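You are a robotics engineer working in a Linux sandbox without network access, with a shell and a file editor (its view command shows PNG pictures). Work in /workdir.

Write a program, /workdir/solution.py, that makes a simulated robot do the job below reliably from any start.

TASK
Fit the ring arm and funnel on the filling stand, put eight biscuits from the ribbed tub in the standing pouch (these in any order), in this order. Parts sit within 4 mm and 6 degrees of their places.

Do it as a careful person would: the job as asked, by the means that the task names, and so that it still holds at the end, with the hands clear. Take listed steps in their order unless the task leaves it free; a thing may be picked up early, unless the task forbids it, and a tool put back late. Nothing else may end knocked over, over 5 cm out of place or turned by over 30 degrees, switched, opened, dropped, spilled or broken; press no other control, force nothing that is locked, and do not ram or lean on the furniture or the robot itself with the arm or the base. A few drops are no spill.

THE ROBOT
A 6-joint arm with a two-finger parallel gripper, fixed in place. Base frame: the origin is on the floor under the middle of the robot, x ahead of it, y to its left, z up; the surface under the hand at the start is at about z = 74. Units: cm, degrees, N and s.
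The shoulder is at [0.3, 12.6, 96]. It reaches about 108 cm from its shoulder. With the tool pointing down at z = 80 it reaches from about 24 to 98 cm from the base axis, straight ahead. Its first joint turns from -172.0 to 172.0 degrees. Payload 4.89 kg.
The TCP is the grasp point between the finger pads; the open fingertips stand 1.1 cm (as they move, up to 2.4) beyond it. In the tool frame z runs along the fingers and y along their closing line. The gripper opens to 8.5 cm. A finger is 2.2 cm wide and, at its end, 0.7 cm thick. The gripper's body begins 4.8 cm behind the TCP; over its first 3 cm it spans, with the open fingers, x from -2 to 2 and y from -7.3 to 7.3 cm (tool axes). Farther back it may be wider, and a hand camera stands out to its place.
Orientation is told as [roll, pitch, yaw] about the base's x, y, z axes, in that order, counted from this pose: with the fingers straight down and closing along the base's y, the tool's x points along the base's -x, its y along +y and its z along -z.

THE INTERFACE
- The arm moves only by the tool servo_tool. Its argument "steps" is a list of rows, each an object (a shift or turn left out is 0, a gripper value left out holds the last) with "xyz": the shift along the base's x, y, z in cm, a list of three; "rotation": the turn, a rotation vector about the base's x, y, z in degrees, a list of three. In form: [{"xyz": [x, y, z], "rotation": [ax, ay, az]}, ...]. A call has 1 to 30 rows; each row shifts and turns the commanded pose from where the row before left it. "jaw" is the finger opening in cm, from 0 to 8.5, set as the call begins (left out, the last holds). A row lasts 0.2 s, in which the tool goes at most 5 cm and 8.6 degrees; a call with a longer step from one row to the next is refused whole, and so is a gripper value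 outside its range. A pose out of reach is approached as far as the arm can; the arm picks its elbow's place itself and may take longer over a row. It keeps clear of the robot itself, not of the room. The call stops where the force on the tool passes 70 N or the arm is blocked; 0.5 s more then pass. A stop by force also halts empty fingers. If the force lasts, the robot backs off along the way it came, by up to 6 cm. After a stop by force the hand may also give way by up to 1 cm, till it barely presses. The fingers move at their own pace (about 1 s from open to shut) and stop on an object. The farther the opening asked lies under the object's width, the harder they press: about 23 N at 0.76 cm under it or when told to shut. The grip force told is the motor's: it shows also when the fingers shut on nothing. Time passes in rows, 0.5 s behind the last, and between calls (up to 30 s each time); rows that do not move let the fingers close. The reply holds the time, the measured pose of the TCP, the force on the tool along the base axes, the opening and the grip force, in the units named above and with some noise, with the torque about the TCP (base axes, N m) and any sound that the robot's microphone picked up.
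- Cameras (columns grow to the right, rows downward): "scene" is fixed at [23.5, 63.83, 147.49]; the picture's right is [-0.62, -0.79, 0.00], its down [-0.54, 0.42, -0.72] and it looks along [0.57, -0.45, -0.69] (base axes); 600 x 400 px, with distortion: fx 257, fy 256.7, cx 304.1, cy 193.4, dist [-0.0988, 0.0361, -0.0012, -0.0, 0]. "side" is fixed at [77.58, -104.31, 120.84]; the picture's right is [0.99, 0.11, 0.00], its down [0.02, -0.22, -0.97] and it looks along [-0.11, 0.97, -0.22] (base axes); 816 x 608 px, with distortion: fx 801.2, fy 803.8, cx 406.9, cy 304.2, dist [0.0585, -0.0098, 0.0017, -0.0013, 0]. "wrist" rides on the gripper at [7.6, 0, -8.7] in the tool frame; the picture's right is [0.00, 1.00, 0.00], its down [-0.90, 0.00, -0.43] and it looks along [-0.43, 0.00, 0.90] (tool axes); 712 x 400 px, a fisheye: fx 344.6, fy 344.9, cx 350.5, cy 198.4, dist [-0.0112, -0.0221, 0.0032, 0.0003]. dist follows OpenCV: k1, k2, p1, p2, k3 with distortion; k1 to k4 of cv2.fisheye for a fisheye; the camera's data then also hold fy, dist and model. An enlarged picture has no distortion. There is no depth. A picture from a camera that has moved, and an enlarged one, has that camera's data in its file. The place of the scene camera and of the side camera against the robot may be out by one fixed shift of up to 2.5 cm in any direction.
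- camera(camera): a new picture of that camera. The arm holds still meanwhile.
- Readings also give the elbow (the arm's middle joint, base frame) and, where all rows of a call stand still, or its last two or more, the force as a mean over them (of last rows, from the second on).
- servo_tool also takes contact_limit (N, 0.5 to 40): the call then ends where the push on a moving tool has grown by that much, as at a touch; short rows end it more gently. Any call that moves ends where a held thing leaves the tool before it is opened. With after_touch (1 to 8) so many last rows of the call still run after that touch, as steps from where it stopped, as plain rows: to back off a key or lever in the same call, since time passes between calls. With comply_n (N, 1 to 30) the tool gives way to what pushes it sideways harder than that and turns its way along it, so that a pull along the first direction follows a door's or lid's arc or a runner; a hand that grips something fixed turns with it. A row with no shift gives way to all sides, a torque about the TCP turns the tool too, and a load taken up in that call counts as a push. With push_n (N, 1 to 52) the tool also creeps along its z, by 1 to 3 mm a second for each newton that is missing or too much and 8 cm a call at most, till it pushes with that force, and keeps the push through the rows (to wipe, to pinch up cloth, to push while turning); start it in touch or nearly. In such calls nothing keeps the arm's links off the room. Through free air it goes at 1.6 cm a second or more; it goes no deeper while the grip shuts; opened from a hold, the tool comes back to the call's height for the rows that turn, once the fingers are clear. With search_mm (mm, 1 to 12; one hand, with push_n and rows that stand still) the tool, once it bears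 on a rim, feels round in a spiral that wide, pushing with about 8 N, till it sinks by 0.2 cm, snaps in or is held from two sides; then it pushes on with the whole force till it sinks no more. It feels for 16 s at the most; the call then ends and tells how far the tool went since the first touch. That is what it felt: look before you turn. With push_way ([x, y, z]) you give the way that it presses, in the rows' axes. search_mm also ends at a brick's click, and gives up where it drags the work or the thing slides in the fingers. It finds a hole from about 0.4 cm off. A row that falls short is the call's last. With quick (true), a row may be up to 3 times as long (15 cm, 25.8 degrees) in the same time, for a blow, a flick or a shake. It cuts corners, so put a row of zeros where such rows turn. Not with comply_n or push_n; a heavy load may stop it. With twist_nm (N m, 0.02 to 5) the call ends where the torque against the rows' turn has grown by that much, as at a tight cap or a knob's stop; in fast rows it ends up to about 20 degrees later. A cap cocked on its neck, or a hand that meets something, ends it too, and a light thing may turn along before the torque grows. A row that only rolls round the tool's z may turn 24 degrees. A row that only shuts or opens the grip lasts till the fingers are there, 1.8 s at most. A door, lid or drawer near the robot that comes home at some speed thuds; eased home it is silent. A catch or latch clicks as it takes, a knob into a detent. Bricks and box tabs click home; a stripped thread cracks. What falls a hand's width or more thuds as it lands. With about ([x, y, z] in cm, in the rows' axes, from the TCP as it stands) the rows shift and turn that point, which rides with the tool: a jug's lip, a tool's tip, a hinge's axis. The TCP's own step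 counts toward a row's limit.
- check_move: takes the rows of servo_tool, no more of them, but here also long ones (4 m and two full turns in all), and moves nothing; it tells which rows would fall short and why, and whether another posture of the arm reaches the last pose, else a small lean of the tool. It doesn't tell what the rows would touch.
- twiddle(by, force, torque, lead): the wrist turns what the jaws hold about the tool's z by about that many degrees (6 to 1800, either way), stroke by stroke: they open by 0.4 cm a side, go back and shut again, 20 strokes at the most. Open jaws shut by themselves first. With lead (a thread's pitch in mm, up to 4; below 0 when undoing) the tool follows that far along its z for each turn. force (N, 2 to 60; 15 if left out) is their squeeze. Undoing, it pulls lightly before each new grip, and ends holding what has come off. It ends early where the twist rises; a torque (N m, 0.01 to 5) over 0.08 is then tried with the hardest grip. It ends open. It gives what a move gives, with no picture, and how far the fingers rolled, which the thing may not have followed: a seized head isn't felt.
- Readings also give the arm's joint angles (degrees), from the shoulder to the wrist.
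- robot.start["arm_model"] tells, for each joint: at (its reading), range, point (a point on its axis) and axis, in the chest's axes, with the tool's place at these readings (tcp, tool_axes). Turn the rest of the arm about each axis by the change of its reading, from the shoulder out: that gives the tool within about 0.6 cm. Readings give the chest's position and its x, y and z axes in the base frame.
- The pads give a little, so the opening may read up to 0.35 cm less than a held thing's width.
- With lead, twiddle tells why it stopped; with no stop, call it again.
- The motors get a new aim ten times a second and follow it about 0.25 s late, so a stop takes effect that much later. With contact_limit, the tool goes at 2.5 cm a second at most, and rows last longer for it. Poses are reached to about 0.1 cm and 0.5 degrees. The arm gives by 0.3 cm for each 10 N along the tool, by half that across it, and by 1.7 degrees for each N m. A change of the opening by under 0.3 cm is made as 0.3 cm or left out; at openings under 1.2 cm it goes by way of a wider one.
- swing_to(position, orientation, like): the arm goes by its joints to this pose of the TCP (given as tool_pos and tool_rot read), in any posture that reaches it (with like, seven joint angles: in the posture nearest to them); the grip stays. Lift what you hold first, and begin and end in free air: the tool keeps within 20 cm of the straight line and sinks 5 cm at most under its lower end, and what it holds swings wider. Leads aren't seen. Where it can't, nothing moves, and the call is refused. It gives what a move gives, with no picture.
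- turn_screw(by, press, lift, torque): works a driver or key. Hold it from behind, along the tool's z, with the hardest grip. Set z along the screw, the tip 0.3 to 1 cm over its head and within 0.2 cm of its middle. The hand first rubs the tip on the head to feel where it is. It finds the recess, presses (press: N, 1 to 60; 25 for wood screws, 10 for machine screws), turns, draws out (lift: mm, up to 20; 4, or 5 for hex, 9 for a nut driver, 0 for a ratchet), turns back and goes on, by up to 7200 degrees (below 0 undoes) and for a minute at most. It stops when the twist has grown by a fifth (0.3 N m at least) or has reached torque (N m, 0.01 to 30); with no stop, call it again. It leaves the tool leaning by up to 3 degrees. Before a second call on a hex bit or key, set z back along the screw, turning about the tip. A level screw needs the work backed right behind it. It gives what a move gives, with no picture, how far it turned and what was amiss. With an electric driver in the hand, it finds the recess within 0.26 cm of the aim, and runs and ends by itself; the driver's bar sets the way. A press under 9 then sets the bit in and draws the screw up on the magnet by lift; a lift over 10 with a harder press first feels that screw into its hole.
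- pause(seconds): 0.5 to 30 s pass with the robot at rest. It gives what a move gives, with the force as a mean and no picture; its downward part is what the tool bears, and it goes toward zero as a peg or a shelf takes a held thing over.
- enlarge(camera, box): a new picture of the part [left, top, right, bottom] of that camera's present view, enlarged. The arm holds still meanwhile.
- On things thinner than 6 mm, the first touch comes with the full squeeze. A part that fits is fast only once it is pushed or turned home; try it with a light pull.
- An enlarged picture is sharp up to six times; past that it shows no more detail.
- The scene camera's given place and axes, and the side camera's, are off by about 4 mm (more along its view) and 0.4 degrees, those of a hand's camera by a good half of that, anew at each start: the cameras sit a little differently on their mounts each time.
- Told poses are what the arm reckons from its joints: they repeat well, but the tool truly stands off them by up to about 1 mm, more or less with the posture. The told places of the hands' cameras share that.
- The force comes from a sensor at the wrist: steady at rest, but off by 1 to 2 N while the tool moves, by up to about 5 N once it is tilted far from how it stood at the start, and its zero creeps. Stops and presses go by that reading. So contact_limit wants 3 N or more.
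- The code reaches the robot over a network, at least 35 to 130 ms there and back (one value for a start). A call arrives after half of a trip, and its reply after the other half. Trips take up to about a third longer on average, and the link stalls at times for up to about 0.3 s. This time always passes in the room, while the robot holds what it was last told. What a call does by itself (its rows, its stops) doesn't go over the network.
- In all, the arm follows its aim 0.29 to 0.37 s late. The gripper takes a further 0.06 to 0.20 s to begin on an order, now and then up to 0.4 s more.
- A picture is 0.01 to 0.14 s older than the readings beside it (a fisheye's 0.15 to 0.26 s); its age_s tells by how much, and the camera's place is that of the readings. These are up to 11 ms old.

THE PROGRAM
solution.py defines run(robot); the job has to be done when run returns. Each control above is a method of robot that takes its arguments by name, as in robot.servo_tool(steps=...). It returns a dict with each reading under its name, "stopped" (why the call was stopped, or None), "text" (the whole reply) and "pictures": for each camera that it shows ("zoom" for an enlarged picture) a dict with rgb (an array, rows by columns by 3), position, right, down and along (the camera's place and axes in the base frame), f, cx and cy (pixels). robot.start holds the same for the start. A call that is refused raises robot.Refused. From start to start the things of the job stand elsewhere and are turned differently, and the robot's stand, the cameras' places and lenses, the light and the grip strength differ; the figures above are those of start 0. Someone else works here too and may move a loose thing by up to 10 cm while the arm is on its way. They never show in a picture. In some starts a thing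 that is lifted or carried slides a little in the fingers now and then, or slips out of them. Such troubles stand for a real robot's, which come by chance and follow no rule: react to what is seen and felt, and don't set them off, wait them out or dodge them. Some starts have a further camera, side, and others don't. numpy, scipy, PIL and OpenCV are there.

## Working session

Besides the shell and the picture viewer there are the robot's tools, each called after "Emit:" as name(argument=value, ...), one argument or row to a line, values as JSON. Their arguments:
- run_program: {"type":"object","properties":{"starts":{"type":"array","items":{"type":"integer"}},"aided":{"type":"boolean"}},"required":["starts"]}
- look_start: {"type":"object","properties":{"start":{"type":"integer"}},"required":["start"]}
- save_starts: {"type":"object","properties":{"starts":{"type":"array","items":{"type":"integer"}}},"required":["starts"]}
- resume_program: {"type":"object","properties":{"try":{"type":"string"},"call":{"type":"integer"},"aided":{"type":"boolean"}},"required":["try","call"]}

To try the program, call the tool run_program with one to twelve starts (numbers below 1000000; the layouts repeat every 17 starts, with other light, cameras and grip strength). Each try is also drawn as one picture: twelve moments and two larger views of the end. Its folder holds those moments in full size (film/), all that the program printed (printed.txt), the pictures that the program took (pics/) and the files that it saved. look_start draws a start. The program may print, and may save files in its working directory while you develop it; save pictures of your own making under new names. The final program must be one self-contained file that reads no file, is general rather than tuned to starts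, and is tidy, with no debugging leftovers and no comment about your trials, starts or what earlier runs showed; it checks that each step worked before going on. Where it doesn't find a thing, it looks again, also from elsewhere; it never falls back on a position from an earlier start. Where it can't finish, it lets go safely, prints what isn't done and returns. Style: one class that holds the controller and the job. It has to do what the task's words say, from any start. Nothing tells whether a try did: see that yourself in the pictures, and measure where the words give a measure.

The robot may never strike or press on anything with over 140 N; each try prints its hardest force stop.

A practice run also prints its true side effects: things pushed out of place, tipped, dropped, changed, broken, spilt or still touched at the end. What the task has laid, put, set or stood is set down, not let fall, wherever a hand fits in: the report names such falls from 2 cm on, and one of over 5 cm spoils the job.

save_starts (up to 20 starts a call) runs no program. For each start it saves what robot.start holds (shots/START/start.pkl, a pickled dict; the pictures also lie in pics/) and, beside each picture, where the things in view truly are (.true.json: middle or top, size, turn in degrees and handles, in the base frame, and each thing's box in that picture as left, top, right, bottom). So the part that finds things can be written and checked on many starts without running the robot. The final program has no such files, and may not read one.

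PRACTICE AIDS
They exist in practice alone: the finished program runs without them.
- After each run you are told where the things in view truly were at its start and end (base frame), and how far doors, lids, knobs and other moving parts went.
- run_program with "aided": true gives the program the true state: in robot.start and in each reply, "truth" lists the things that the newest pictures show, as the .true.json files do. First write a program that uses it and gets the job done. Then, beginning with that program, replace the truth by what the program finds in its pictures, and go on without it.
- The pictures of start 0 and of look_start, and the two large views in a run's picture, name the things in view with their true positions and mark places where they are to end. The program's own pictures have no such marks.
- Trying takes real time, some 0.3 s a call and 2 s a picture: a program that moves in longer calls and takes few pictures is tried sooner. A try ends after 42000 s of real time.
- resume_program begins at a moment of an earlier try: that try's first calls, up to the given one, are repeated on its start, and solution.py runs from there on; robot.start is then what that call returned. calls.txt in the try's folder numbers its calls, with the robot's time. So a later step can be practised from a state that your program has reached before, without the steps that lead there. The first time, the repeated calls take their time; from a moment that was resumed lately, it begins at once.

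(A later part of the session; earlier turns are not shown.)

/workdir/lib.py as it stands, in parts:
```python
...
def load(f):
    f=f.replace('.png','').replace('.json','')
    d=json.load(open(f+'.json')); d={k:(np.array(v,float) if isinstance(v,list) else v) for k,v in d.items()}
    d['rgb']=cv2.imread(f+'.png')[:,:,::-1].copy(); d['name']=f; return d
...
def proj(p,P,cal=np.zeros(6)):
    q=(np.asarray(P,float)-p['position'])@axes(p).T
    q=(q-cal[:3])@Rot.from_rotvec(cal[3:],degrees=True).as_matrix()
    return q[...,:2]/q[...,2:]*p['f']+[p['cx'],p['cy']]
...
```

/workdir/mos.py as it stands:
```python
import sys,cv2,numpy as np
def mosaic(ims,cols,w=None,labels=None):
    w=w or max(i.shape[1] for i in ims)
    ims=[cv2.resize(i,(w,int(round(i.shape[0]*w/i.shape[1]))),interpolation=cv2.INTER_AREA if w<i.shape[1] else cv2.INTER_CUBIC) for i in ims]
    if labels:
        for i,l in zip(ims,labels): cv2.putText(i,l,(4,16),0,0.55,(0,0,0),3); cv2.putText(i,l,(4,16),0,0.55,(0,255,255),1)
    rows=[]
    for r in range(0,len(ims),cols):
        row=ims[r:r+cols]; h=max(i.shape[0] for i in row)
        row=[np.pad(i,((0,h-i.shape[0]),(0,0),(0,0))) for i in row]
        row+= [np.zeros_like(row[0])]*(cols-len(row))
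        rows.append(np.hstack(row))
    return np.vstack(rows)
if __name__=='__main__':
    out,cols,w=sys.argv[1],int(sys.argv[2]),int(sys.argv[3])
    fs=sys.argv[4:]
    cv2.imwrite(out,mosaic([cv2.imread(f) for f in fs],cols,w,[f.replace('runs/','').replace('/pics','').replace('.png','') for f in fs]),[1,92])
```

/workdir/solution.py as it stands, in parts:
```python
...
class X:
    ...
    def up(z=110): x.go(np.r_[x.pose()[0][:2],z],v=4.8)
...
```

View /workdir/v/a.jpg

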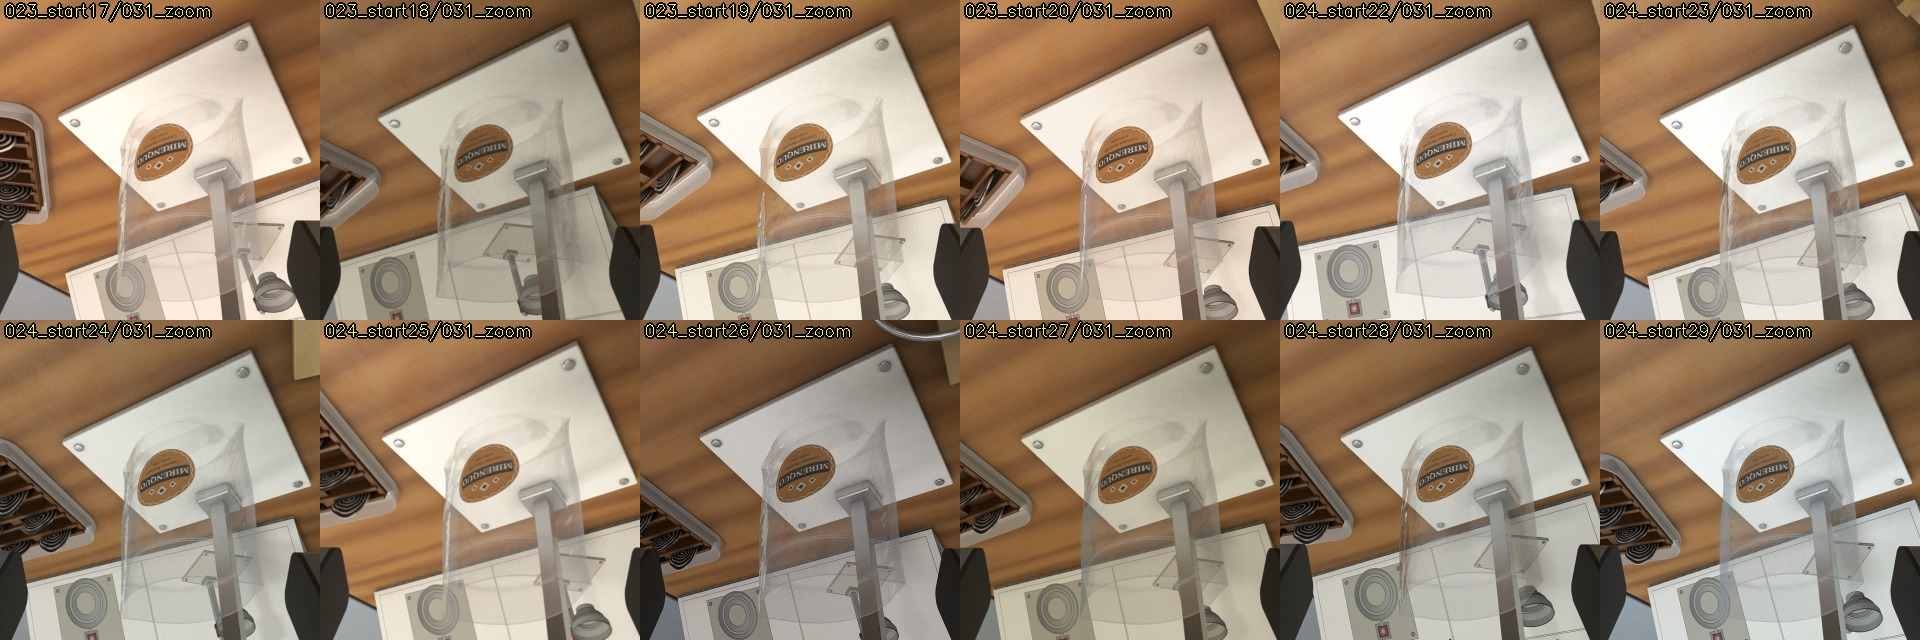

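```bash
mkdir -p /workdir/src; cd /workdir; cat > src/a_head.py <<'E'
"""Assemble the filling stand and put eight biscuits into its pouch.

Lengths are in cm and angles in degrees, in the robot's base frame.  A pose of a thing is
[x, y, z, roll, pitch, yaw]; a pose of the tool is a pair (position, rotation).
"""
import cv2
import numpy as np
from scipy.optimize import least_squares
from scipy.spatial.transform import Rotation

UP = np.array([0.0, 0.0, 1.0])
TABLE = 74.0
CAMERA = np.array([-7.6, 0.0, 8.7])         # from the TCP, with the tool down at yaw 0
LIGHT, DARK, GREY, TINT, RED = range(5)     # channels of a prepared picture


def heading(yaw):
    return np.array([np.cos(np.radians(yaw)), np.sin(np.radians(yaw)), 0.0])


def bearing(vector):
    return np.degrees(np.arctan2(vector[1], vector[0]))


def turn(yaw, pitch=0.0, roll=0.0):
    return Rotation.from_euler("xyz", [roll, pitch, yaw], degrees=True)


def nearest(angle, target, period=360.0):
    """The angle equal to the given one, modulo the period, that lies nearest to the target."""
    return target + (angle - target + period / 2) % period - period / 2


def level(point, z):
    return np.array([point[0], point[1], z], float)


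def gap(p, q):
    return float(np.hypot(p[0] - q[0], p[1] - q[1]))


def attitude(pose):
    return turn(pose[5], pose[4], pose[3])


def place(pose, points):
    return attitude(pose).apply(points) + pose[:3]


def edge(points, channel, facing=UP, depth=0.0):
    """Model edge through the points.  Seen against `facing`, the channel is higher on its left.

    Each row holds a point, the direction to its right, the direction along the edge, the
    channel, and the depth of the wall under the edge, whose foot is the outline when it shows.
    """
    points = np.asarray(points, float)
    along = np.gradient(points, axis=0)
    along /= np.linalg.norm(along, axis=1, keepdims=True)
    across = np.cross(along, facing)
    across /= np.linalg.norm(across, axis=1, keepdims=True)
    return np.c_[points, across, along, np.tile([channel, depth], (len(points), 1))]


def box(x0, x1, half, z, channel, depth=0.0, count=10, margin=0.12):
    corners = np.array([[x0, -half, z], [x1, -half, z], [x1, half, z], [x0, half, z]], float)
    share = np.linspace(margin, 1 - margin, count)[:, None]
    return np.vstack([edge(a + (b - a) * share, channel, depth=depth)
                      for a, b in zip(corners, np.roll(corners, -1, axis=0))])


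def circle(x, radius, z, channel, count=40):
    return edge([[x, 0, z] + radius * heading(a) for a in np.linspace(-172, 172, count)], channel)
E
cat > src/c_vision.py <<'E'
    # ------------------------------------------------------------------ vision

    @staticmethod
    def channels(picture):
        if "channels" not in picture:
            rgb = cv2.GaussianBlur(np.asarray(picture["rgb"], np.float32), (0, 0), 0.8)
            r, g, b = np.moveaxis(np.log(rgb + 8), 2, 0)
            light = (r + g + b) / 3
            picture["channels"] = [light, -light, b - r, r - b, r - 1.5 * g + 0.5 * b]
        return picture["channels"]

    def project(self, picture, points, bias=None):
        bias = self.bias if bias is None else bias
        axes = np.array([picture["right"], picture["down"], picture["along"]])
        seen = (np.asarray(points) - picture["position"]) @ axes.T - bias[:3]
        seen = seen @ Rotation.from_rotvec(bias[3:], degrees=True).as_matrix()
        if picture.get("model") == "fisheye":
            off = np.hypot(seen[..., 0], seen[..., 1]) + 1e-9
            angle = np.minimum(np.arctan2(off, seen[..., 2]), 1.5)
            scale = angle * np.polyval([*picture["dist"][::-1], 1], angle ** 2) / off
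        else:
            scale = 1 / np.maximum(seen[..., 2], 1e-3)
        focal = [picture["f"], picture.get("fy", picture["f"])]
        return seen[..., :2] * scale[..., None] * focal + [picture["cx"], picture["cy"]]

    def sample(self, picture, channel, pixels):
        """A channel at a grid of pixels; not a number outside the picture."""
        pixels = np.clip(pixels, -9, 9999).astype(np.float32)
        return cv2.remap(self.channels(picture)[int(channel)], pixels[..., 0], pixels[..., 1],
                         cv2.INTER_LINEAR, borderValue=np.nan)

    def scan(self, picture, model, guess, reach, turns=(0,), cell=0.4):
        """Slide and turn a model about a guessed pose; gives the best pose and its score."""
        model = model.copy()
        side = int(reach / cell)
        pad = int(np.linalg.norm(model[:, :3], axis=1).max() / cell) + 3
        steps = np.arange(-side - pad, side + pad + 1) * cell
        grid = np.stack(np.meshgrid(guess[0] + steps, guess[1] + steps, [0.0], indexing="ij"),
                        axis=-1)[:, :, 0]
        layers = {}

        def window(point, channel):
            i, j, k = np.round((point - guess[:3]) / [cell, cell, cell / 2]).astype(int)
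            if (k, channel) not in layers:
                pixels = self.project(picture, grid + UP * (guess[2] + k * cell / 2))
                layers[k, channel] = self.sample(picture, channel, pixels)
            return layers[k, channel][pad + i:pad + i + 2 * side + 1,
                                      pad + j:pad + j + 2 * side + 1]

        best, top = None, -np.inf
        for angle in turns:
            pose = np.add(guess, [0, 0, 0, 0, 0, angle], dtype=float)
            inner = place(pose, model[:, :3] - cell * model[:, 3:6])
            outer = place(pose, model[:, :3] + cell * model[:, 3:6])
            total = sum(np.fmin(np.fmax(window(p, c) - window(q, c), -0.08), 0.16)
                        for p, q, c in zip(inner, outer, model[:, 9])) / (0.16 * len(model))
            i, j = np.unravel_index(total.argmax(), total.shape)
            if total[i, j] > top:
                pose[:2] += (np.array([i, j]) - side) * cell
                best, top = pose, float(total[i, j])
        return best, top

    def edges(self, picture, model, pose, reach, bias=None):
        """The steepest fall of each edge point's channel within reach of where it should be."""
        rotation = attitude(pose)
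        eye = rotation.inv().apply(picture["position"] - pose[:3])
        shows = np.sum((eye - model[:, :3]) * model[:, 3:6], axis=1) > 0
        local = model[:, :3] - np.outer(shows * model[:, 10], UP)
        pixels, right, ahead = (self.project(picture, place(pose, local + shift), bias)
                                for shift in (0, reach * model[:, 3:6], 0.01 * model[:, 6:9]))
        normal = (ahead - pixels)[:, ::-1] * [1, -1]
        normal /= np.linalg.norm(normal, axis=1, keepdims=True) + 1e-12
        width = np.sum((right - pixels) * normal, axis=1)
        normal *= np.sign(width)[:, None]
        offsets = np.outer(np.maximum(np.abs(width), 2.5), np.linspace(-1, 1, 41))
        line = pixels[:, None] + offsets[..., None] * normal[:, None]
        fall = np.zeros(offsets.shape)
        for channel in np.unique(model[:, 9]):
            rows = model[:, 9] == channel
            step = 1.5 * normal[rows, None]
            fall[rows] = (self.sample(picture, channel, line[rows] - step)
                          - self.sample(picture, channel, line[rows] + step))
        inside = np.isfinite(fall).all(axis=1)
        peak = np.nan_to_num(fall).argmax(axis=1)
        rows = np.arange(len(model))
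        found = inside & (peak > 0) & (peak < 40) & (fall[rows, peak] > 0.06)
        return local[found], line[rows, peak][found], normal[found], int(inside.sum())

    def fit(self, pictures, model, guess, slack, reach=0.6, calibrate=False):
        """Fit a model's pose to its edges.  Gives the pose and the share of edges that agree.

        slack tells how far each figure may differ from the guess.  With calibrate, the error
        of the hand camera's mount is fitted too.
        """
        guess = np.r_[guess, np.zeros(6)] if calibrate else np.array(guess, float)
        slack = np.r_[slack, [0.3] * 6] if calibrate else np.array(slack, float)
        free = slack > 0
        state = guess.copy()

        def misfit(values, matches):
            state[free] = values
            bias = state[6:] if calibrate else None
            errors = [np.sum((self.project(picture, place(state, local), bias) - pixels) * normal,
                             axis=1)
                      for picture, (local, pixels, normal, _) in zip(pictures, matches)
                      if len(local)]
            return np.concatenate([(values - guess[free]) / slack[free], *errors])

        for share, spread in ((1, 3), (1, 2), (0.6, 1.5), (0.4, 1), (0.3, 1)):
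            bias = state[6:] if calibrate else None
            matches = [self.edges(p, model, state, reach * share, bias) for p in pictures]
            result = least_squares(misfit, state[free], args=(matches,), loss="soft_l1",
                                   f_scale=spread, x_scale=slack[free], max_nfev=12)
            state[free] = result.x
        agree = np.sum(np.abs(result.fun[free.sum():]) < 2.5)
        expected = max(sum(match[3] for match in matches), 0.4 * len(model))
        return state, float(agree / expected)
E
cat > vt.py <<'E'
import glob,json,time
from lib import load,mosaic
exec(open('src/a_head.py').read())
exec('class V:\n    bias=np.zeros(6)\n'+open('src/c_vision.py').read())
np.set_printoptions(precision=2,suppress=True,linewidth=170)
def data(d):
    L=json.load(open(d+'/log.json'))[1:]; F=[f for f in sorted(glob.glob(d+'/pics/*.png')) if '/000_' not in f]
    D={}; T={}
    for (tag,tr,_,_),f in zip(L,F):
        D[tag]=load(f); D[tag]['truth']=tr
        for t in tr:
            if t['name']=='biscuit': T.setdefault('biscuit',{})[tuple(t['centre'])]=t
            else: T.setdefault(t['name'],t)
    return D,T
DIRS=sorted(glob.glob('runs/02[34]_*'))
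def show(v,p,model,pose,crop=True,pad=25):
    im=p['rgb'][:,:,::-1].copy(); u=v.project(p,place(pose,model[:,:3]))
    lo=np.maximum(u.min(0)-pad,0); hi=np.minimum(u.max(0)+pad,im.shape[1::-1]); c=(lo+hi)/2; s=max((hi-lo).max(),40)
    if not crop: c=np.array(im.shape[1::-1])/2; s=max(im.shape)
    k=480/s; im=cv2.warpAffine(im,np.array([[k,0,240-k*c[0]],[0,k,240-k*c[1]]]),(480,480))
    for q in (u-c)*k+240:
        if np.abs(q).max()<2e3: cv2.circle(im,(int(q[0]*4),int(q[1]*4)),6,(0,255,0),-1,cv2.LINE_AA,2)
    return im
def grid(ims,cols,w,f='v/a.jpg'):
    ims=[cv2.resize(i,(w,w),interpolation=cv2.INTER_AREA) for i in ims]; ims+=[ims[0]*0]*(-len(ims)%cols)
    cv2.imwrite(f,np.vstack([np.hstack(ims[i:i+cols]) for i in range(0,len(ims),cols)]))
def dims(v,sets,make,d0,ds,slack,calibrate=False,reach=.3):
    """joint fit of shape figures over several (pictures, pose) sets; alternating"""
    out=[]
    for pics,pose,bias in sets:
        v.bias=bias; d=np.array(d0,float); x=np.r_[pose[:6],bias,d]; x0=np.r_[pose[:6],np.zeros(6) if calibrate else bias,d]; s=np.r_[slack,[.3*calibrate]*6,ds]; fr=s>0
        for it in (1,1,.6,.5):
            m=make(*x[12:]); M=[]
            for p in pics:
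                idx=[]
                for i,row in enumerate(m):
                    pass
                eye=attitude(x).inv().apply(p['position']-x[:3]); sh=((eye-m[:,:3])*m[:,3:6]).sum(1)>0; loc=m[:,:3]-np.outer(sh*m[:,10],UP)
                l,px,n,_=v.edges(p,m,x[:6],reach*it,x[6:12]); idx=np.array([np.abs(loc-q).sum(1).argmin() for q in l],int); M.append((idx,sh,px,n))
            def f(z):
                x[fr]=z; m=make(*x[12:])
                return np.concatenate([(z-x0[fr])/s[fr]]+[((v.project(p,place(x,(m[:,:3]-np.outer(sh*m[:,10],UP))[idx]),x[6:12])-px)*n).sum(1) for p,(idx,sh,px,n) in zip(pics,M) if len(idx)])
            r=least_squares(f,x[fr],loss='soft_l1',max_nfev=15); x[fr]=r.x
        print(x[:6],x[6:12] if calibrate else '',x[12:],round(np.median(np.abs(r.fun)),2)); out.append(x.copy())
    print('median',np.median(out,0)[12:],'sd',np.std(out,0)[12:]); return out
E
cat > t1.py <<'E'
from vt import *
v=V()
def stand(a0=-15.4,a1=3.4,w=9.6,h=1.4,z=20,dep=1.2): return np.vstack([box(a0,a1,w,.8,GREY,.8,14,.08),box(-h,h,h,z,DARK,dep,8)])
sets=[];ims=[]
for d in DIRS:
    D,T=data(d); v.bias=np.zeros(6); t=time.time()
    p,s=v.scan(D['survA'],stand(),np.array([72,15,74,0,0,0.]),36,range(0,360,5),.5); t1=time.time()-t
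    p2,q=v.fit([D['survA']],stand(),p,[2,2,0,0,0,10],1)
    pics=[D[k] for k in D if 'post' in k]
    p3,q3=v.fit(pics,stand(),p2,[2,2,0,0,0,10],.6,True)
    C=place(p3,[-9.22,0,0])[:2]-T['standing pouch']['centre'][:2]
    print(d[-2:],p[[0,1,5]],round(s,2),p2[[0,1,5]],round(q,2),p3[[0,1,5]],p3[6:],round(q3,2),C,round(t1,1),round(time.time()-t,1))
    sets.append((pics,p3,p3[6:])); v.bias=p3[6:]
    if len(ims)<8: ims+=[show(v,p,stand(),p3) for p in pics]
grid(ims,4,400)
dims(v,sets[:8],stand,[-15.4,3.4,9.6,1.4,20,1.2],[1,1,1,1,1,1],[2,2,0,0,0,10],True)
E
python3 t1.py
```

```text
17 [73.5 18.5 45. ] 0.96 [74.1  18.8  44.98] 0.9 [74.37 19.22 44.94] [ 0.27  0.17 -0.62 -0.2   0.04 -0.08] 0.86 [-0.06  0.01] 0.2 0.3
18 [ 72.5  26.  135. ] 0.78 [ 72.78  26.06 135.64] 0.78 [ 72.72  26.38 133.16] [-0.43 -1.84 -0.17 -2.56  0.24  2.34] 0.54 [ 4.02 -0.15] 0.2 0.3
19 [70. 22. 45.] 0.96 [70.6  22.41 45.33] 0.93 [70.85 22.77 44.02] [ 0.13  0.08 -0.5  -0.37 -0.26  1.11] 0.87 [-0.08  0.06] 0.2 0.3
20 [77.5 15.5 45. ] 0.92 [77.92 15.53 45.75] 0.88 [77.98 15.63 45.06] [ 0.13 -0.04 -1.13 -0.3  -0.03  0.2 ] 0.86 [ 0.07 -0.1 ] 0.2 0.3
22 [70. 22. 45.] 0.87 [70.34 22.36 45.05] 0.86 [70.78 22.72 45.03] [ 0.29  0.19 -0.8  -0.35 -0.01  0.17] 0.86 [-0.04 -0.11] 0.2 0.3
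23 [67. 19. 45.] 0.96 [67.36 19.08 44.95] 0.92 [67.36 19.19 45.44] [-0.13 -0.11 -0.41 -0.33  0.32 -0.29] 0.87 [ 0.09 -0.08] 0.2 0.3
24 [67. 19. 45.] 0.93 [67.51 19.06 44.71] 0.89 [67.31 19.27 45.07] [ 0.13 -0.31 -1.13 -0.42 -0.14 -0.12] 0.86 [-0.    0.04] 0.2 0.4
25 [84.5 23.  45. ] 0.88 [85.11 23.2  44.9 ] 0.93 [85.01 22.74 45.1 ] [-0.11 -0.   -0.33 -0.17 -0.3  -0.11] 0.86 [ 0.   -0.09] 0.2 0.4
26 [ 74.  18. 315.] 0.81 [ 74.14  17.72 314.16] 0.64 [ 74.23  17.64 315.6 ] [ 0.76 -0.66  0.12 -0.83 -0.75 -0.89] 0.55 [-0.25  4.29] 0.2 0.4
27 [77.5 22.5 45. ] 0.89 [77.92 22.84 44.92] 0.91 [77.93 22.77 45.66] [-0.2  -0.06 -0.56 -0.26  0.23 -0.62] 0.86 [ 0.08 -0.12] 0.2 0.4
28 [77.5 29.5 45. ] 0.69 [77.81 29.51 45.09] 0.69 [77.96 29.85 45.58] [-0.16 -0.13 -1.12 -0.6   0.63 -0.81] 0.86 [ 0.11 -0.03] 0.2 0.4
29 [77.  22.5 45. ] 0.89 [77.76 22.74 45.13] 0.9 [77.96 22.74 45.18] [ 0.17  0.01 -0.92 -0.36 -0.17 -0.17] 0.86 [ 0.06 -0.1 ] 0.2 0.3
[74.37 19.21 74.    0.    0.   44.92] [ 0.16  0.31  1.26  0.91  0.17 -0.04] [-14.71   3.21   9.21   1.06  23.38   3.63] 0.49
[ 72.75  26.13  74.     0.     0.   133.47] [-0.69 -0.59 -1.59 -1.52  0.67  2.  ] [-15.66   4.     9.91   1.19  22.91   2.88] 0.71
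[70.84 22.77 74.    0.    0.   44.19] [ 0.1   0.13  0.77  0.32 -0.17  0.99] [-14.89   3.26   9.34   1.14  22.62   4.04] 0.43
[77.97 15.62 74.    0.    0.   45.09] [ 0.12 -0.04 -0.09  0.19 -0.02  0.17] [-14.97   3.3    9.39   1.35  19.74  -0.25] 0.26
[70.79 22.72 74.    0.    0.   44.7 ] [ 0.21  0.23  0.78  0.46 -0.02  0.49] [-14.82   3.21   9.27   1.11  22.68   4.05] 0.28
[67.35 19.18 74.    0.    0.   45.38] [-0.12  0.03 -0.11  0.01  0.3  -0.24] [-15.25   3.36   9.57   1.37  19.96   0.24] 0.26
[67.31 19.26 74.    0.    0.   44.95] [ 0.12 -0.13  0.29  0.48 -0.16 -0.05] [-14.87   3.25   9.32   1.28  20.39  -0.24] 0.3
[85.   22.73 74.    0.    0.   45.01] [-0.08  0.07  0.81  0.49 -0.36 -0.04] [-14.93   3.29   9.37   1.13  22.65   4.14] 0.31
median [-14.91   3.28   9.36   1.17  22.63   3.26] sd [0.28 0.25 0.21 0.11 1.39 1.89]
```

View /workdir/v/a.jpg

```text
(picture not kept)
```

```bash
cd /workdir; cat > t1.py <<'E'
from vt import *
import pickle
v=V()
def stand(a0=-15.2,a1=3.35,w=9.5,h=1.4,z=19.6,dep=.6): return np.vstack([box(a0,a1,w,.8,GREY,.8,14,.08),box(-h,h,h,z,DARK,dep,8)])
e0=v.edges
def ed(p,m,pose,r,b=None):
    eye=attitude(pose).inv().apply(p['position']-pose[:3]); k=~((m[:,9]==DARK)&((m[:,3:6]@eye<-2)|(np.hypot(*eye[:2])>10)))
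    return e0(p,m[k],pose,r,b)
v.edges=ed
sets=[];B={}
for d in DIRS:
    D,T=data(d); v.bias=np.zeros(6)
    p=np.r_[np.array(T['standing pouch']['centre'][:2])+6.52,74,0,0,45]
    pics=[D[k] for k in D if k[:4] in ('post','labe','mout')]
    p3,q3=v.fit(pics,stand(),p,[2,2,0,0,0,10],.6,True)
    sets.append((pics,p3,p3[6:]))
o=dims(v,sets,stand,[-15.2,3.35,9.5,1.4,19.6,.6],[1,1,1,1,1,1],[2,2,0,0,0,10],True)
pickle.dump({d:x for d,x in zip(DIRS,o)},open('cal.pkl','wb'))
E
python3 t1.py
```

```text
[74.37 19.23 74.    0.    0.   44.93] [ 0.38  0.01 -0.23 -0.22 -0.1  -0.1 ] [-15.19   3.31   9.52   1.61  16.05  -5.19] 0.36
[81.43 26.34 74.    0.    0.   44.91] [ 0.24 -0.19 -0.2  -0.4   0.02  0.11] [-15.19   3.34   9.53   1.48  18.04  -1.54] 0.26
[70.84 22.77 74.    0.    0.   45.15] [ 0.07 -0.03 -0.13 -0.3   0.22  0.04] [-15.21   3.34   9.53   1.46  18.55  -0.94] 0.45
[77.98 15.62 74.    0.    0.   44.98] [ 0.15 -0.1  -0.59 -0.13 -0.06  0.23] [-15.14   3.33   9.49   1.47  18.23  -1.84] 0.26
[70.78 22.71 74.    0.    0.   44.74] [ 0.43  0.09 -0.43 -0.31 -0.28  0.36] [-15.21   3.31   9.53   1.63  15.68  -5.66] 0.36
[67.36 19.18 74.    0.    0.   45.13] [-0.12 -0.24  0.07 -0.25  0.22 -0.02] [-15.16   3.33   9.51   1.43  18.81  -0.56] 0.28
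[67.31 19.26 74.    0.    0.   45.1 ] [ 0.14 -0.34 -0.75 -0.28 -0.15 -0.19] [-15.21   3.33   9.53   1.45  18.69  -0.93] 0.36
[85.   22.73 74.    0.    0.   44.98] [-0.12 -0.1   0.07 -0.09 -0.32  0.04] [-15.18   3.35   9.53   1.44  18.68  -0.75] 0.29
[74.36 26.34 74.    0.    0.   45.01] [ 0.04 -0.16 -0.08 -0.29 -0.01  0.05] [-15.12   3.31   9.48   1.58  16.7   -4.53] 0.28
[77.93 22.77 74.    0.    0.   45.13] [-0.2  -0.3  -0.15 -0.37  0.07 -0.14] [-15.2    3.32   9.51   1.52  17.54  -1.99] 0.3
[77.96 29.85 74.    0.    0.   44.97] [-0.15 -0.16 -0.53 -0.37  0.42 -0.21] [-15.13   3.33   9.49   1.55  16.95  -4.08] 0.35
[77.96 22.74 74.    0.    0.   44.92] [ 0.21 -0.08 -0.44 -0.22 -0.31  0.07] [-15.18   3.32   9.51   1.44  18.83  -0.67] 0.26
median [-15.19   3.33   9.52   1.48  18.14  -1.69] sd [0.03 0.01 0.02 0.07 1.08 1.84]
```

```bash
cd /workdir; cat > t1.py <<'E'
from vt import *
import pickle
v=V()
S=np.vstack([box(-15.1,3.3,9.46,.8,GREY,.4,14,.08),box(-1.38,1.38,1.38,19.6,DARK,0,8)])
e0=v.edges
def ed(p,m,pose,r,b=None):
    eye=attitude(pose).inv().apply(p['position']-pose[:3]); k=~((m[:,9]==DARK)&((m[:,3:6]@eye<-2)|(np.hypot(*eye[:2])>10)))
    return e0(p,m[k],pose,r,b)
v.edges=ed
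B={};O=[]
for d in DIRS:
    D,T=data(d); v.bias=np.zeros(6)
    p=np.r_[np.array(T['standing pouch']['centre'][:2])+6.52,74,0,0,45]
    B[d]=v.fit([D[k] for k in D if k[:4] in ('post','labe','mout')],S,p,[2,2,0,0,0,10],.6,True)[0]
    O.append([v.fit([D[k] for k in ks],S,p,[2,2,0,0,0,10],.6,True)[0]-B[d] for ks in (['post135','post-45'],['post135','post-45','post-135'],['post135','post-45','label15'],['post135','post-45','label15','survA'])])
print(np.mean(list(B.values()),0)[5:],np.std(list(B.values()),0)[5:]); print(np.mean(O,0)); print(np.std(O,0))
pickle.dump(B,open('cal.pkl','wb'))
E
python3 t1.py; cat > t2.py <<'E'
from vt import *
import pickle
v=V(); B=pickle.load(open('cal.pkl','rb'))
def funnel(r=6.4,z=8.6): return circle(0,r,z,GREY)
def tub(a=7.5,b=9.2,z=2.2,c=6.0,d=7.3,z2=2.0): return np.vstack([box(-a,a,b,z,GREY,0,10,.2),box(-c,c,d,z2,DARK,0,10,.1)])
def ring(h=1.25,hi=.855,L=9.2,r=5,w=.25,dz=-1.6): return np.vstack([box(-h,h,h,0,RED,3.2,6),box(-hi,hi,hi,0,DARK,0,6),circle(-L,r+w,dz,GREY,30),circle(-L,r-w,dz,TINT,30)])
ims=[];S={'f':[],'t':[],'r':[]}
for d in DIRS:
    D,T=data(d); v.bias=B[d][6:]; t=time.time()
    f,sf=v.scan(D['survA'],funnel(),np.array([68,15,74,0,0,0.]),40)
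    f2,qf=v.fit([D['funnel']],funnel(),f,[2,2,0,0,0,0],1)
    u,su=v.scan(D['survA'],tub(),np.array([68,15,74,0,0,0.]),40,range(-135,45,5))
    u2,qu=v.fit([D['tub'],D['tub2']],tub(),u,[2,2,0,0,0,10],.8)
    r,sr=v.scan(D['survB'],ring(),np.array([60,25,78,0,0,0.]),36,range(0,360,4),.3)
    r1,s1=max((v.scan(D['ring'],ring(),r+[0,0,dz,0,p,0],1.5,range(-8,9,2),.2) for dz,p in ((0,0),(.8,-6),(-.7,0),(-.7,6),(-.7,12),(1.2,-12))),key=lambda o:o[1])
    r2,qr=v.fit([D['ring'],D['ring2']],ring(),r1,[2,2,2,15,15,10],.5)
    tr=T['ring arm']; up=attitude(r2).apply(UP)
    print(d[-2:],'F',round(sf,2),f2[:2]-T['wide funnel']['centre'][:2],round(qf,2),'T',round(su,2),u2[:2]-T['ribbed tub']['centre'][:2],round(u2[5]-T['ribbed tub']['yaw'],1),round(qu,2),'R',round(sr,2),round(s1,2),place(r2,[-6.63,0,-1.6])-tr['centre'],round(nearest(r2[5]-90-tr['yaw'],0),1),round(np.degrees(np.arccos(up[2]))-tr['tilt'],1),r2[2:5],round(qr,2),round(time.time()-t,1))
    S['f'].append(([D['funnel'],D['funnel2']],f2,v.bias)); S['t'].append(([D['tub'],D['tub2']],u2,v.bias)); S['r'].append(([D['ring'],D['ring2']],r2,v.bias))
    if len(ims)<8: ims+=[show(v,D['ring2'],ring(),r2),show(v,D['tub'],tub(),u2)]
grid(ims,4,400)
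dims(v,S['f'][:4],funnel,[6.4,8.6],[1,1],[2,2,0,0,0,0])
dims(v,S['t'][:4],tub,[7.5,9.2,2.2,6,7.3,2],[1]*6,[2,2,0,0,0,10],reach=.6)
dims(v,S['r'][:6],ring,[1.25,.855,9.2,5,.25,-1.6],[1]*5+[.05],[2,2,2,10,10,10])
E
python3 t2.py
```

```text
[45.01  0.06 -0.06 -0.08 -0.11  0.02  0.02] [0.12 0.15 0.12 0.26 0.09 0.2  0.17]
[[ 0.01  0.01  0.    0.    0.    0.02  0.    0.01  0.05  0.08 -0.01 -0.01]
 [ 0.01  0.01  0.    0.    0.    0.02  0.    0.    0.05  0.06 -0.01 -0.02]
 [ 0.01  0.01  0.    0.    0.   -0.14  0.    0.01 -0.01  0.02 -0.06  0.14]
 [ 0.    0.01  0.    0.    0.   -0.13 -0.01  0.   -0.01  0.01 -0.04  0.13]]
[[0.01 0.   0.   0.   0.   0.2  0.01 0.01 0.03 0.02 0.09 0.18]
 [0.   0.   0.   0.   0.   0.21 0.02 0.01 0.03 0.03 0.1  0.19]
 [0.01 0.   0.   0.   0.   0.08 0.01 0.01 0.01 0.01 0.03 0.07]
 [0.01 0.   0.   0.   0.   0.08 0.01 0.01 0.01 0.02 0.03 0.07]]
17 F 0.98 [-0.07  0.13] 0.38 T 0.84 [-0.07 -0.05] -0.2 0.72 R 0.79 0.9 [-0.   -0.02 -0.09] 0.3 0.4 [77.26  9.34  1.11] 0.97 1.6
18 F 0.97 [-0.09  0.2 ] 0.4 T 0.83 [0.04 0.04] 0.1 0.71 R 0.91 1.0 [ 0.04  0.05 -0.17] -1.3 -0.2 [78.12  6.34 -6.1 ] 0.96 1.6
19 F 1.0 [-0.1   0.21] 0.33 T 0.84 [-0.05  0.02] 0.1 0.71 R 0.71 0.92 [ 0.04  0.   -0.05] 1.2 -0.3 [78.12 -8.8  -6.08] 0.98 1.6
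20 F 0.96 [-0.02  0.15] 0.35 T 0.73 [ 0.06 -0.03] -0.6 0.74 R 0.9 0.99 [ 0.03 -0.07 -0.02] 0.3 -0.7 [77.35 -7.33  0.13] 0.91 1.6
22 F 0.99 [-0.12  0.08] 0.33 T 0.89 [-0.11 -0.02] -0.2 0.73 R 0.81 0.89 [-0.04 -0.   -0.03] -0.2 0.4 [77.3   8.44  0.41] 0.96 1.6
23 F 0.98 [0.02 0.17] 0.35 T 0.89 [ 0.09 -0.03] -0.3 0.72 R 0.85 0.92 [ 0.05 -0.06 -0.03] 0.2 0.3 [78.39  0.3  -7.26] 0.94 1.6
24 F 0.99 [-0.09  0.17] 0.38 T 0.86 [0.03 0.06] 0.3 0.74 R 0.95 1.0 [-0.04 -0.03 -0.06] -0.2 0.5 [77.98  0.04  0.53] 0.98 1.6
25 F 0.96 [-0.11  0.11] 0.38 T 0.89 [-0.03 -0.09] 0.1 0.76 R 0.73 0.95 [ 0.07 -0.02 -0.11] -1.0 -0.6 [77.99  7.59 -3.55] 0.94 1.6
26 F 0.93 [-0.13  0.16] 0.35 T 0.83 [0.04 0.01] 0.1 0.72 R 0.6 0.73 [0.03 0.04 0.02] 1.5 0.6 [ 78.35 -11.33  -7.59] 0.98 1.5
27 F 1.0 [-0.06  0.15] 0.35 T 0.83 [ 0.01 -0.  ] 0.3 0.72 R 0.97 0.98 [ 0.1   0.   -0.09] -0.1 0.8 [77.83 -0.18  0.75] 0.98 1.5
28 F 0.98 [-0.03  0.18] 0.38 T 0.87 [-0.   -0.04] -0.3 0.73 R 0.92 1.0 [ 0.07 -0.   -0.11] 0.5 0.4 [77.84 -0.08  0.44] 0.98 1.6
29 F 1.0 [-0.07  0.11] 0.38 T 0.86 [ 0.   -0.05] 0.4 0.76 R 0.97 0.99 [ 0.05 -0.07  0.03] -0.2 0.2 [78.03 -0.82  0.86] 0.97 1.6
[66.8  44.24 74.    0.    0.    0.  ]  [6.59 8.65] 0.21
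[67.14 43.22 74.    0.    0.    0.  ]  [6.62 8.56] 0.28
[63.11 43.62 74.    0.    0.    0.  ]  [6.62 8.57] 0.45
[70.19 35.54 74.    0.    0.    0.  ]  [6.62 8.57] 0.4
median [6.62 8.57] sd [0.01 0.04]
[ 79.36  -6.4   74.     0.     0.   -84.21]  [7.6  9.31 1.89 6.05 7.48 1.14] 0.39
[ 88.2   -0.89  74.     0.     0.   -27.86]  [7.6  9.3  1.87 6.01 7.46 1.17] 0.42
[ 74.2   -3.41  74.     0.     0.   -30.86]  [7.6  9.3  1.91 6.02 7.45 1.23] 0.38
[ 84.03 -11.15  74.     0.     0.   -22.69]  [7.6  9.3  1.91 6.03 7.46 1.24] 0.49
median [7.6  9.3  1.9  6.02 7.46 1.2 ] sd [0.   0.   0.02 0.01 0.01 0.04]
[ 41.25  31.21  77.26   9.38   0.85 126.2 ]  [ 1.21  0.82  9.23  4.99  0.22 -1.52] 0.46
[ 51.87  19.43  78.23   7.01  -5.9  284.87]  [ 1.21  0.81  9.15  4.96  0.24 -1.55] 0.37
[ 45.83  30.64  78.4   -8.69  -6.4  322.2 ]  [ 1.2   0.83  9.09  4.95  0.24 -1.59] 0.39
[ 44.19  23.6   77.39  -8.67   1.15 103.86]  [ 1.21  0.83  9.17  4.95  0.22 -1.56] 0.53
[ 37.77  36.25  77.34   8.01   0.62 126.56]  [ 1.22  0.82  9.18  4.96  0.24 -1.52] 0.31
[ 43.27  16.77  78.44   0.41  -6.59 243.32]  [ 1.22  0.82  9.13  4.95  0.24 -1.55] 0.33
median [ 1.21  0.82  9.16  4.96  0.24 -1.55] sd [0.01 0.01 0.04 0.01 0.01 0.02]
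```

View /workdir/v/a.jpg

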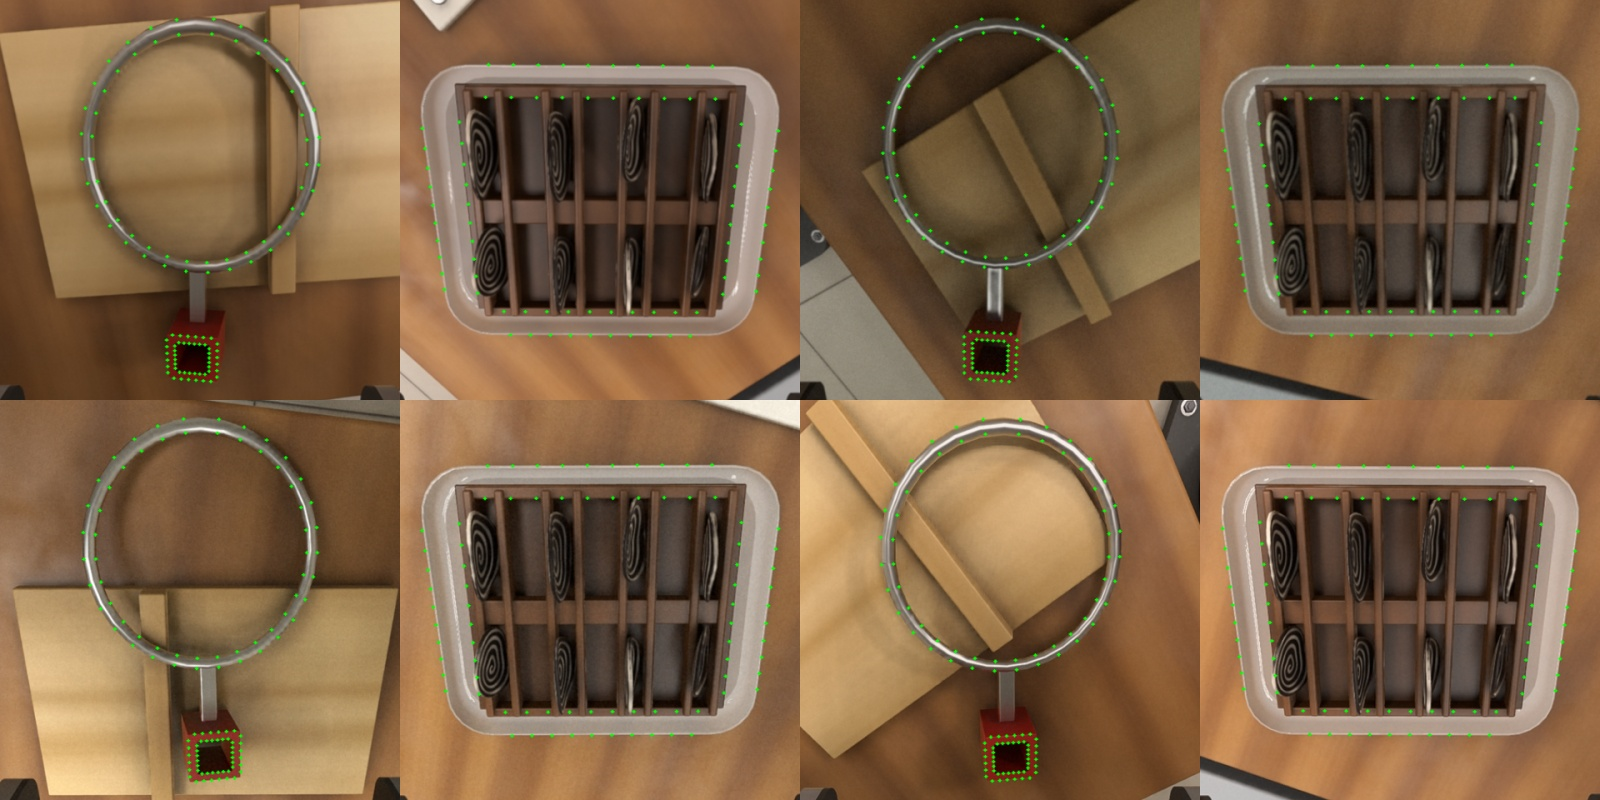

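```bash
cd /workdir; cat > t3.py <<'E'
from vt import *
import pickle
v=V(); B=pickle.load(open('cal.pkl','rb'))
X=np.array([-1.,0,0])
def label(t=3.6,zc=7.,r=2.7,R=7.,k=0.,lo=-.7,hi=.6):
    on=lambda s,h:np.c_[-t-k*h+R*(1-np.cos(s/R)),-R*np.sin(s/R),zc+h]
    a=np.radians(np.linspace(-170,170,30)); s=np.linspace(-2.2,2.2,10)
    return np.vstack([edge(on(r*np.cos(a),r*np.sin(a)),TINT,X),edge(on(s,lo+0*s),GREY,X),edge(on(-s,hi+0*s),GREY,X)])
ims=[];S=[]
for d in DIRS:
    D,T=data(d); v.bias=B[d][6:]
    p=np.r_[T['standing pouch']['centre'][:2],74.8,0,0,45]; pics=[D['label15'],D['label75']]
    p2,q=v.fit(pics,label(),p,[2,2,2,0,0,10],.8); print(p2-p,q); S.append((pics,p,v.bias))
o=dims(v,S[:6],label,[3.6,7+(p2-p)[2],2.7,7,0,-.7,.6],[1,1,1,3,1,1,1],[0]*6,reach=.5)
for (pics,p,b),x in list(zip(S,o))[:2]:
    v.bias=b; ims+=[show(v,k,label(*x[12:]),p) for k in pics]
grid(ims,4,400)
E
python3 t3.py
```

```text
[ 0.13  0.16 -0.84  0.    0.   -0.21] 0.79
[ 0.08  0.21 -0.85  0.    0.   -0.01] 0.77
[ 0.13  0.07 -0.78  0.    0.   -0.1 ] 0.8
[ 0.19  0.06 -0.78  0.    0.   -0.07] 0.8
[ 0.14  0.1  -0.86  0.    0.   -0.21] 0.82
[ 0.19  0.14 -0.79  0.    0.    0.23] 0.82
[ 0.15  0.27 -0.86  0.    0.    0.23] 0.74
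[ 0.15  0.09 -0.85  0.    0.   -0.16] 0.77
[ 0.12  0.22 -0.78  0.    0.    0.07] 0.85
[ 0.16  0.09 -0.79  0.    0.   -0.06] 0.78
[ 0.2   0.18 -0.77  0.    0.   -0.07] 0.86
[ 0.18  0.09 -0.78  0.    0.   -0.1 ] 0.83
[67.9 12.7 74.8  0.   0.  45. ]  [ 3.44  6.16  2.75  6.09  0.02 -0.49  0.61] 0.69
[75.  19.8 74.8  0.   0.  45. ]  [ 3.43  6.14  2.72  6.37  0.01 -0.51  0.61] 0.66
[64.3 16.3 74.8  0.   0.  45. ]  [ 3.53  6.23  2.75  6.08  0.01 -0.49  0.61] 0.85
[71.4  9.2 74.8  0.   0.  45. ]  [ 3.46  6.21  2.76  6.45  0.01 -0.48  0.63] 0.61
[64.3 16.3 74.8  0.   0.  45. ]  [ 3.53  6.16  2.76  5.89  0.02 -0.49  0.62] 0.53
[60.8 12.7 74.8  0.   0.  45. ]  [ 3.43  6.21  2.75  6.11  0.02 -0.5   0.61] 0.65
median [ 3.45  6.19  2.75  6.1   0.02 -0.49  0.61] sd [0.04 0.03 0.01 0.19 0.   0.01 0.01]
```

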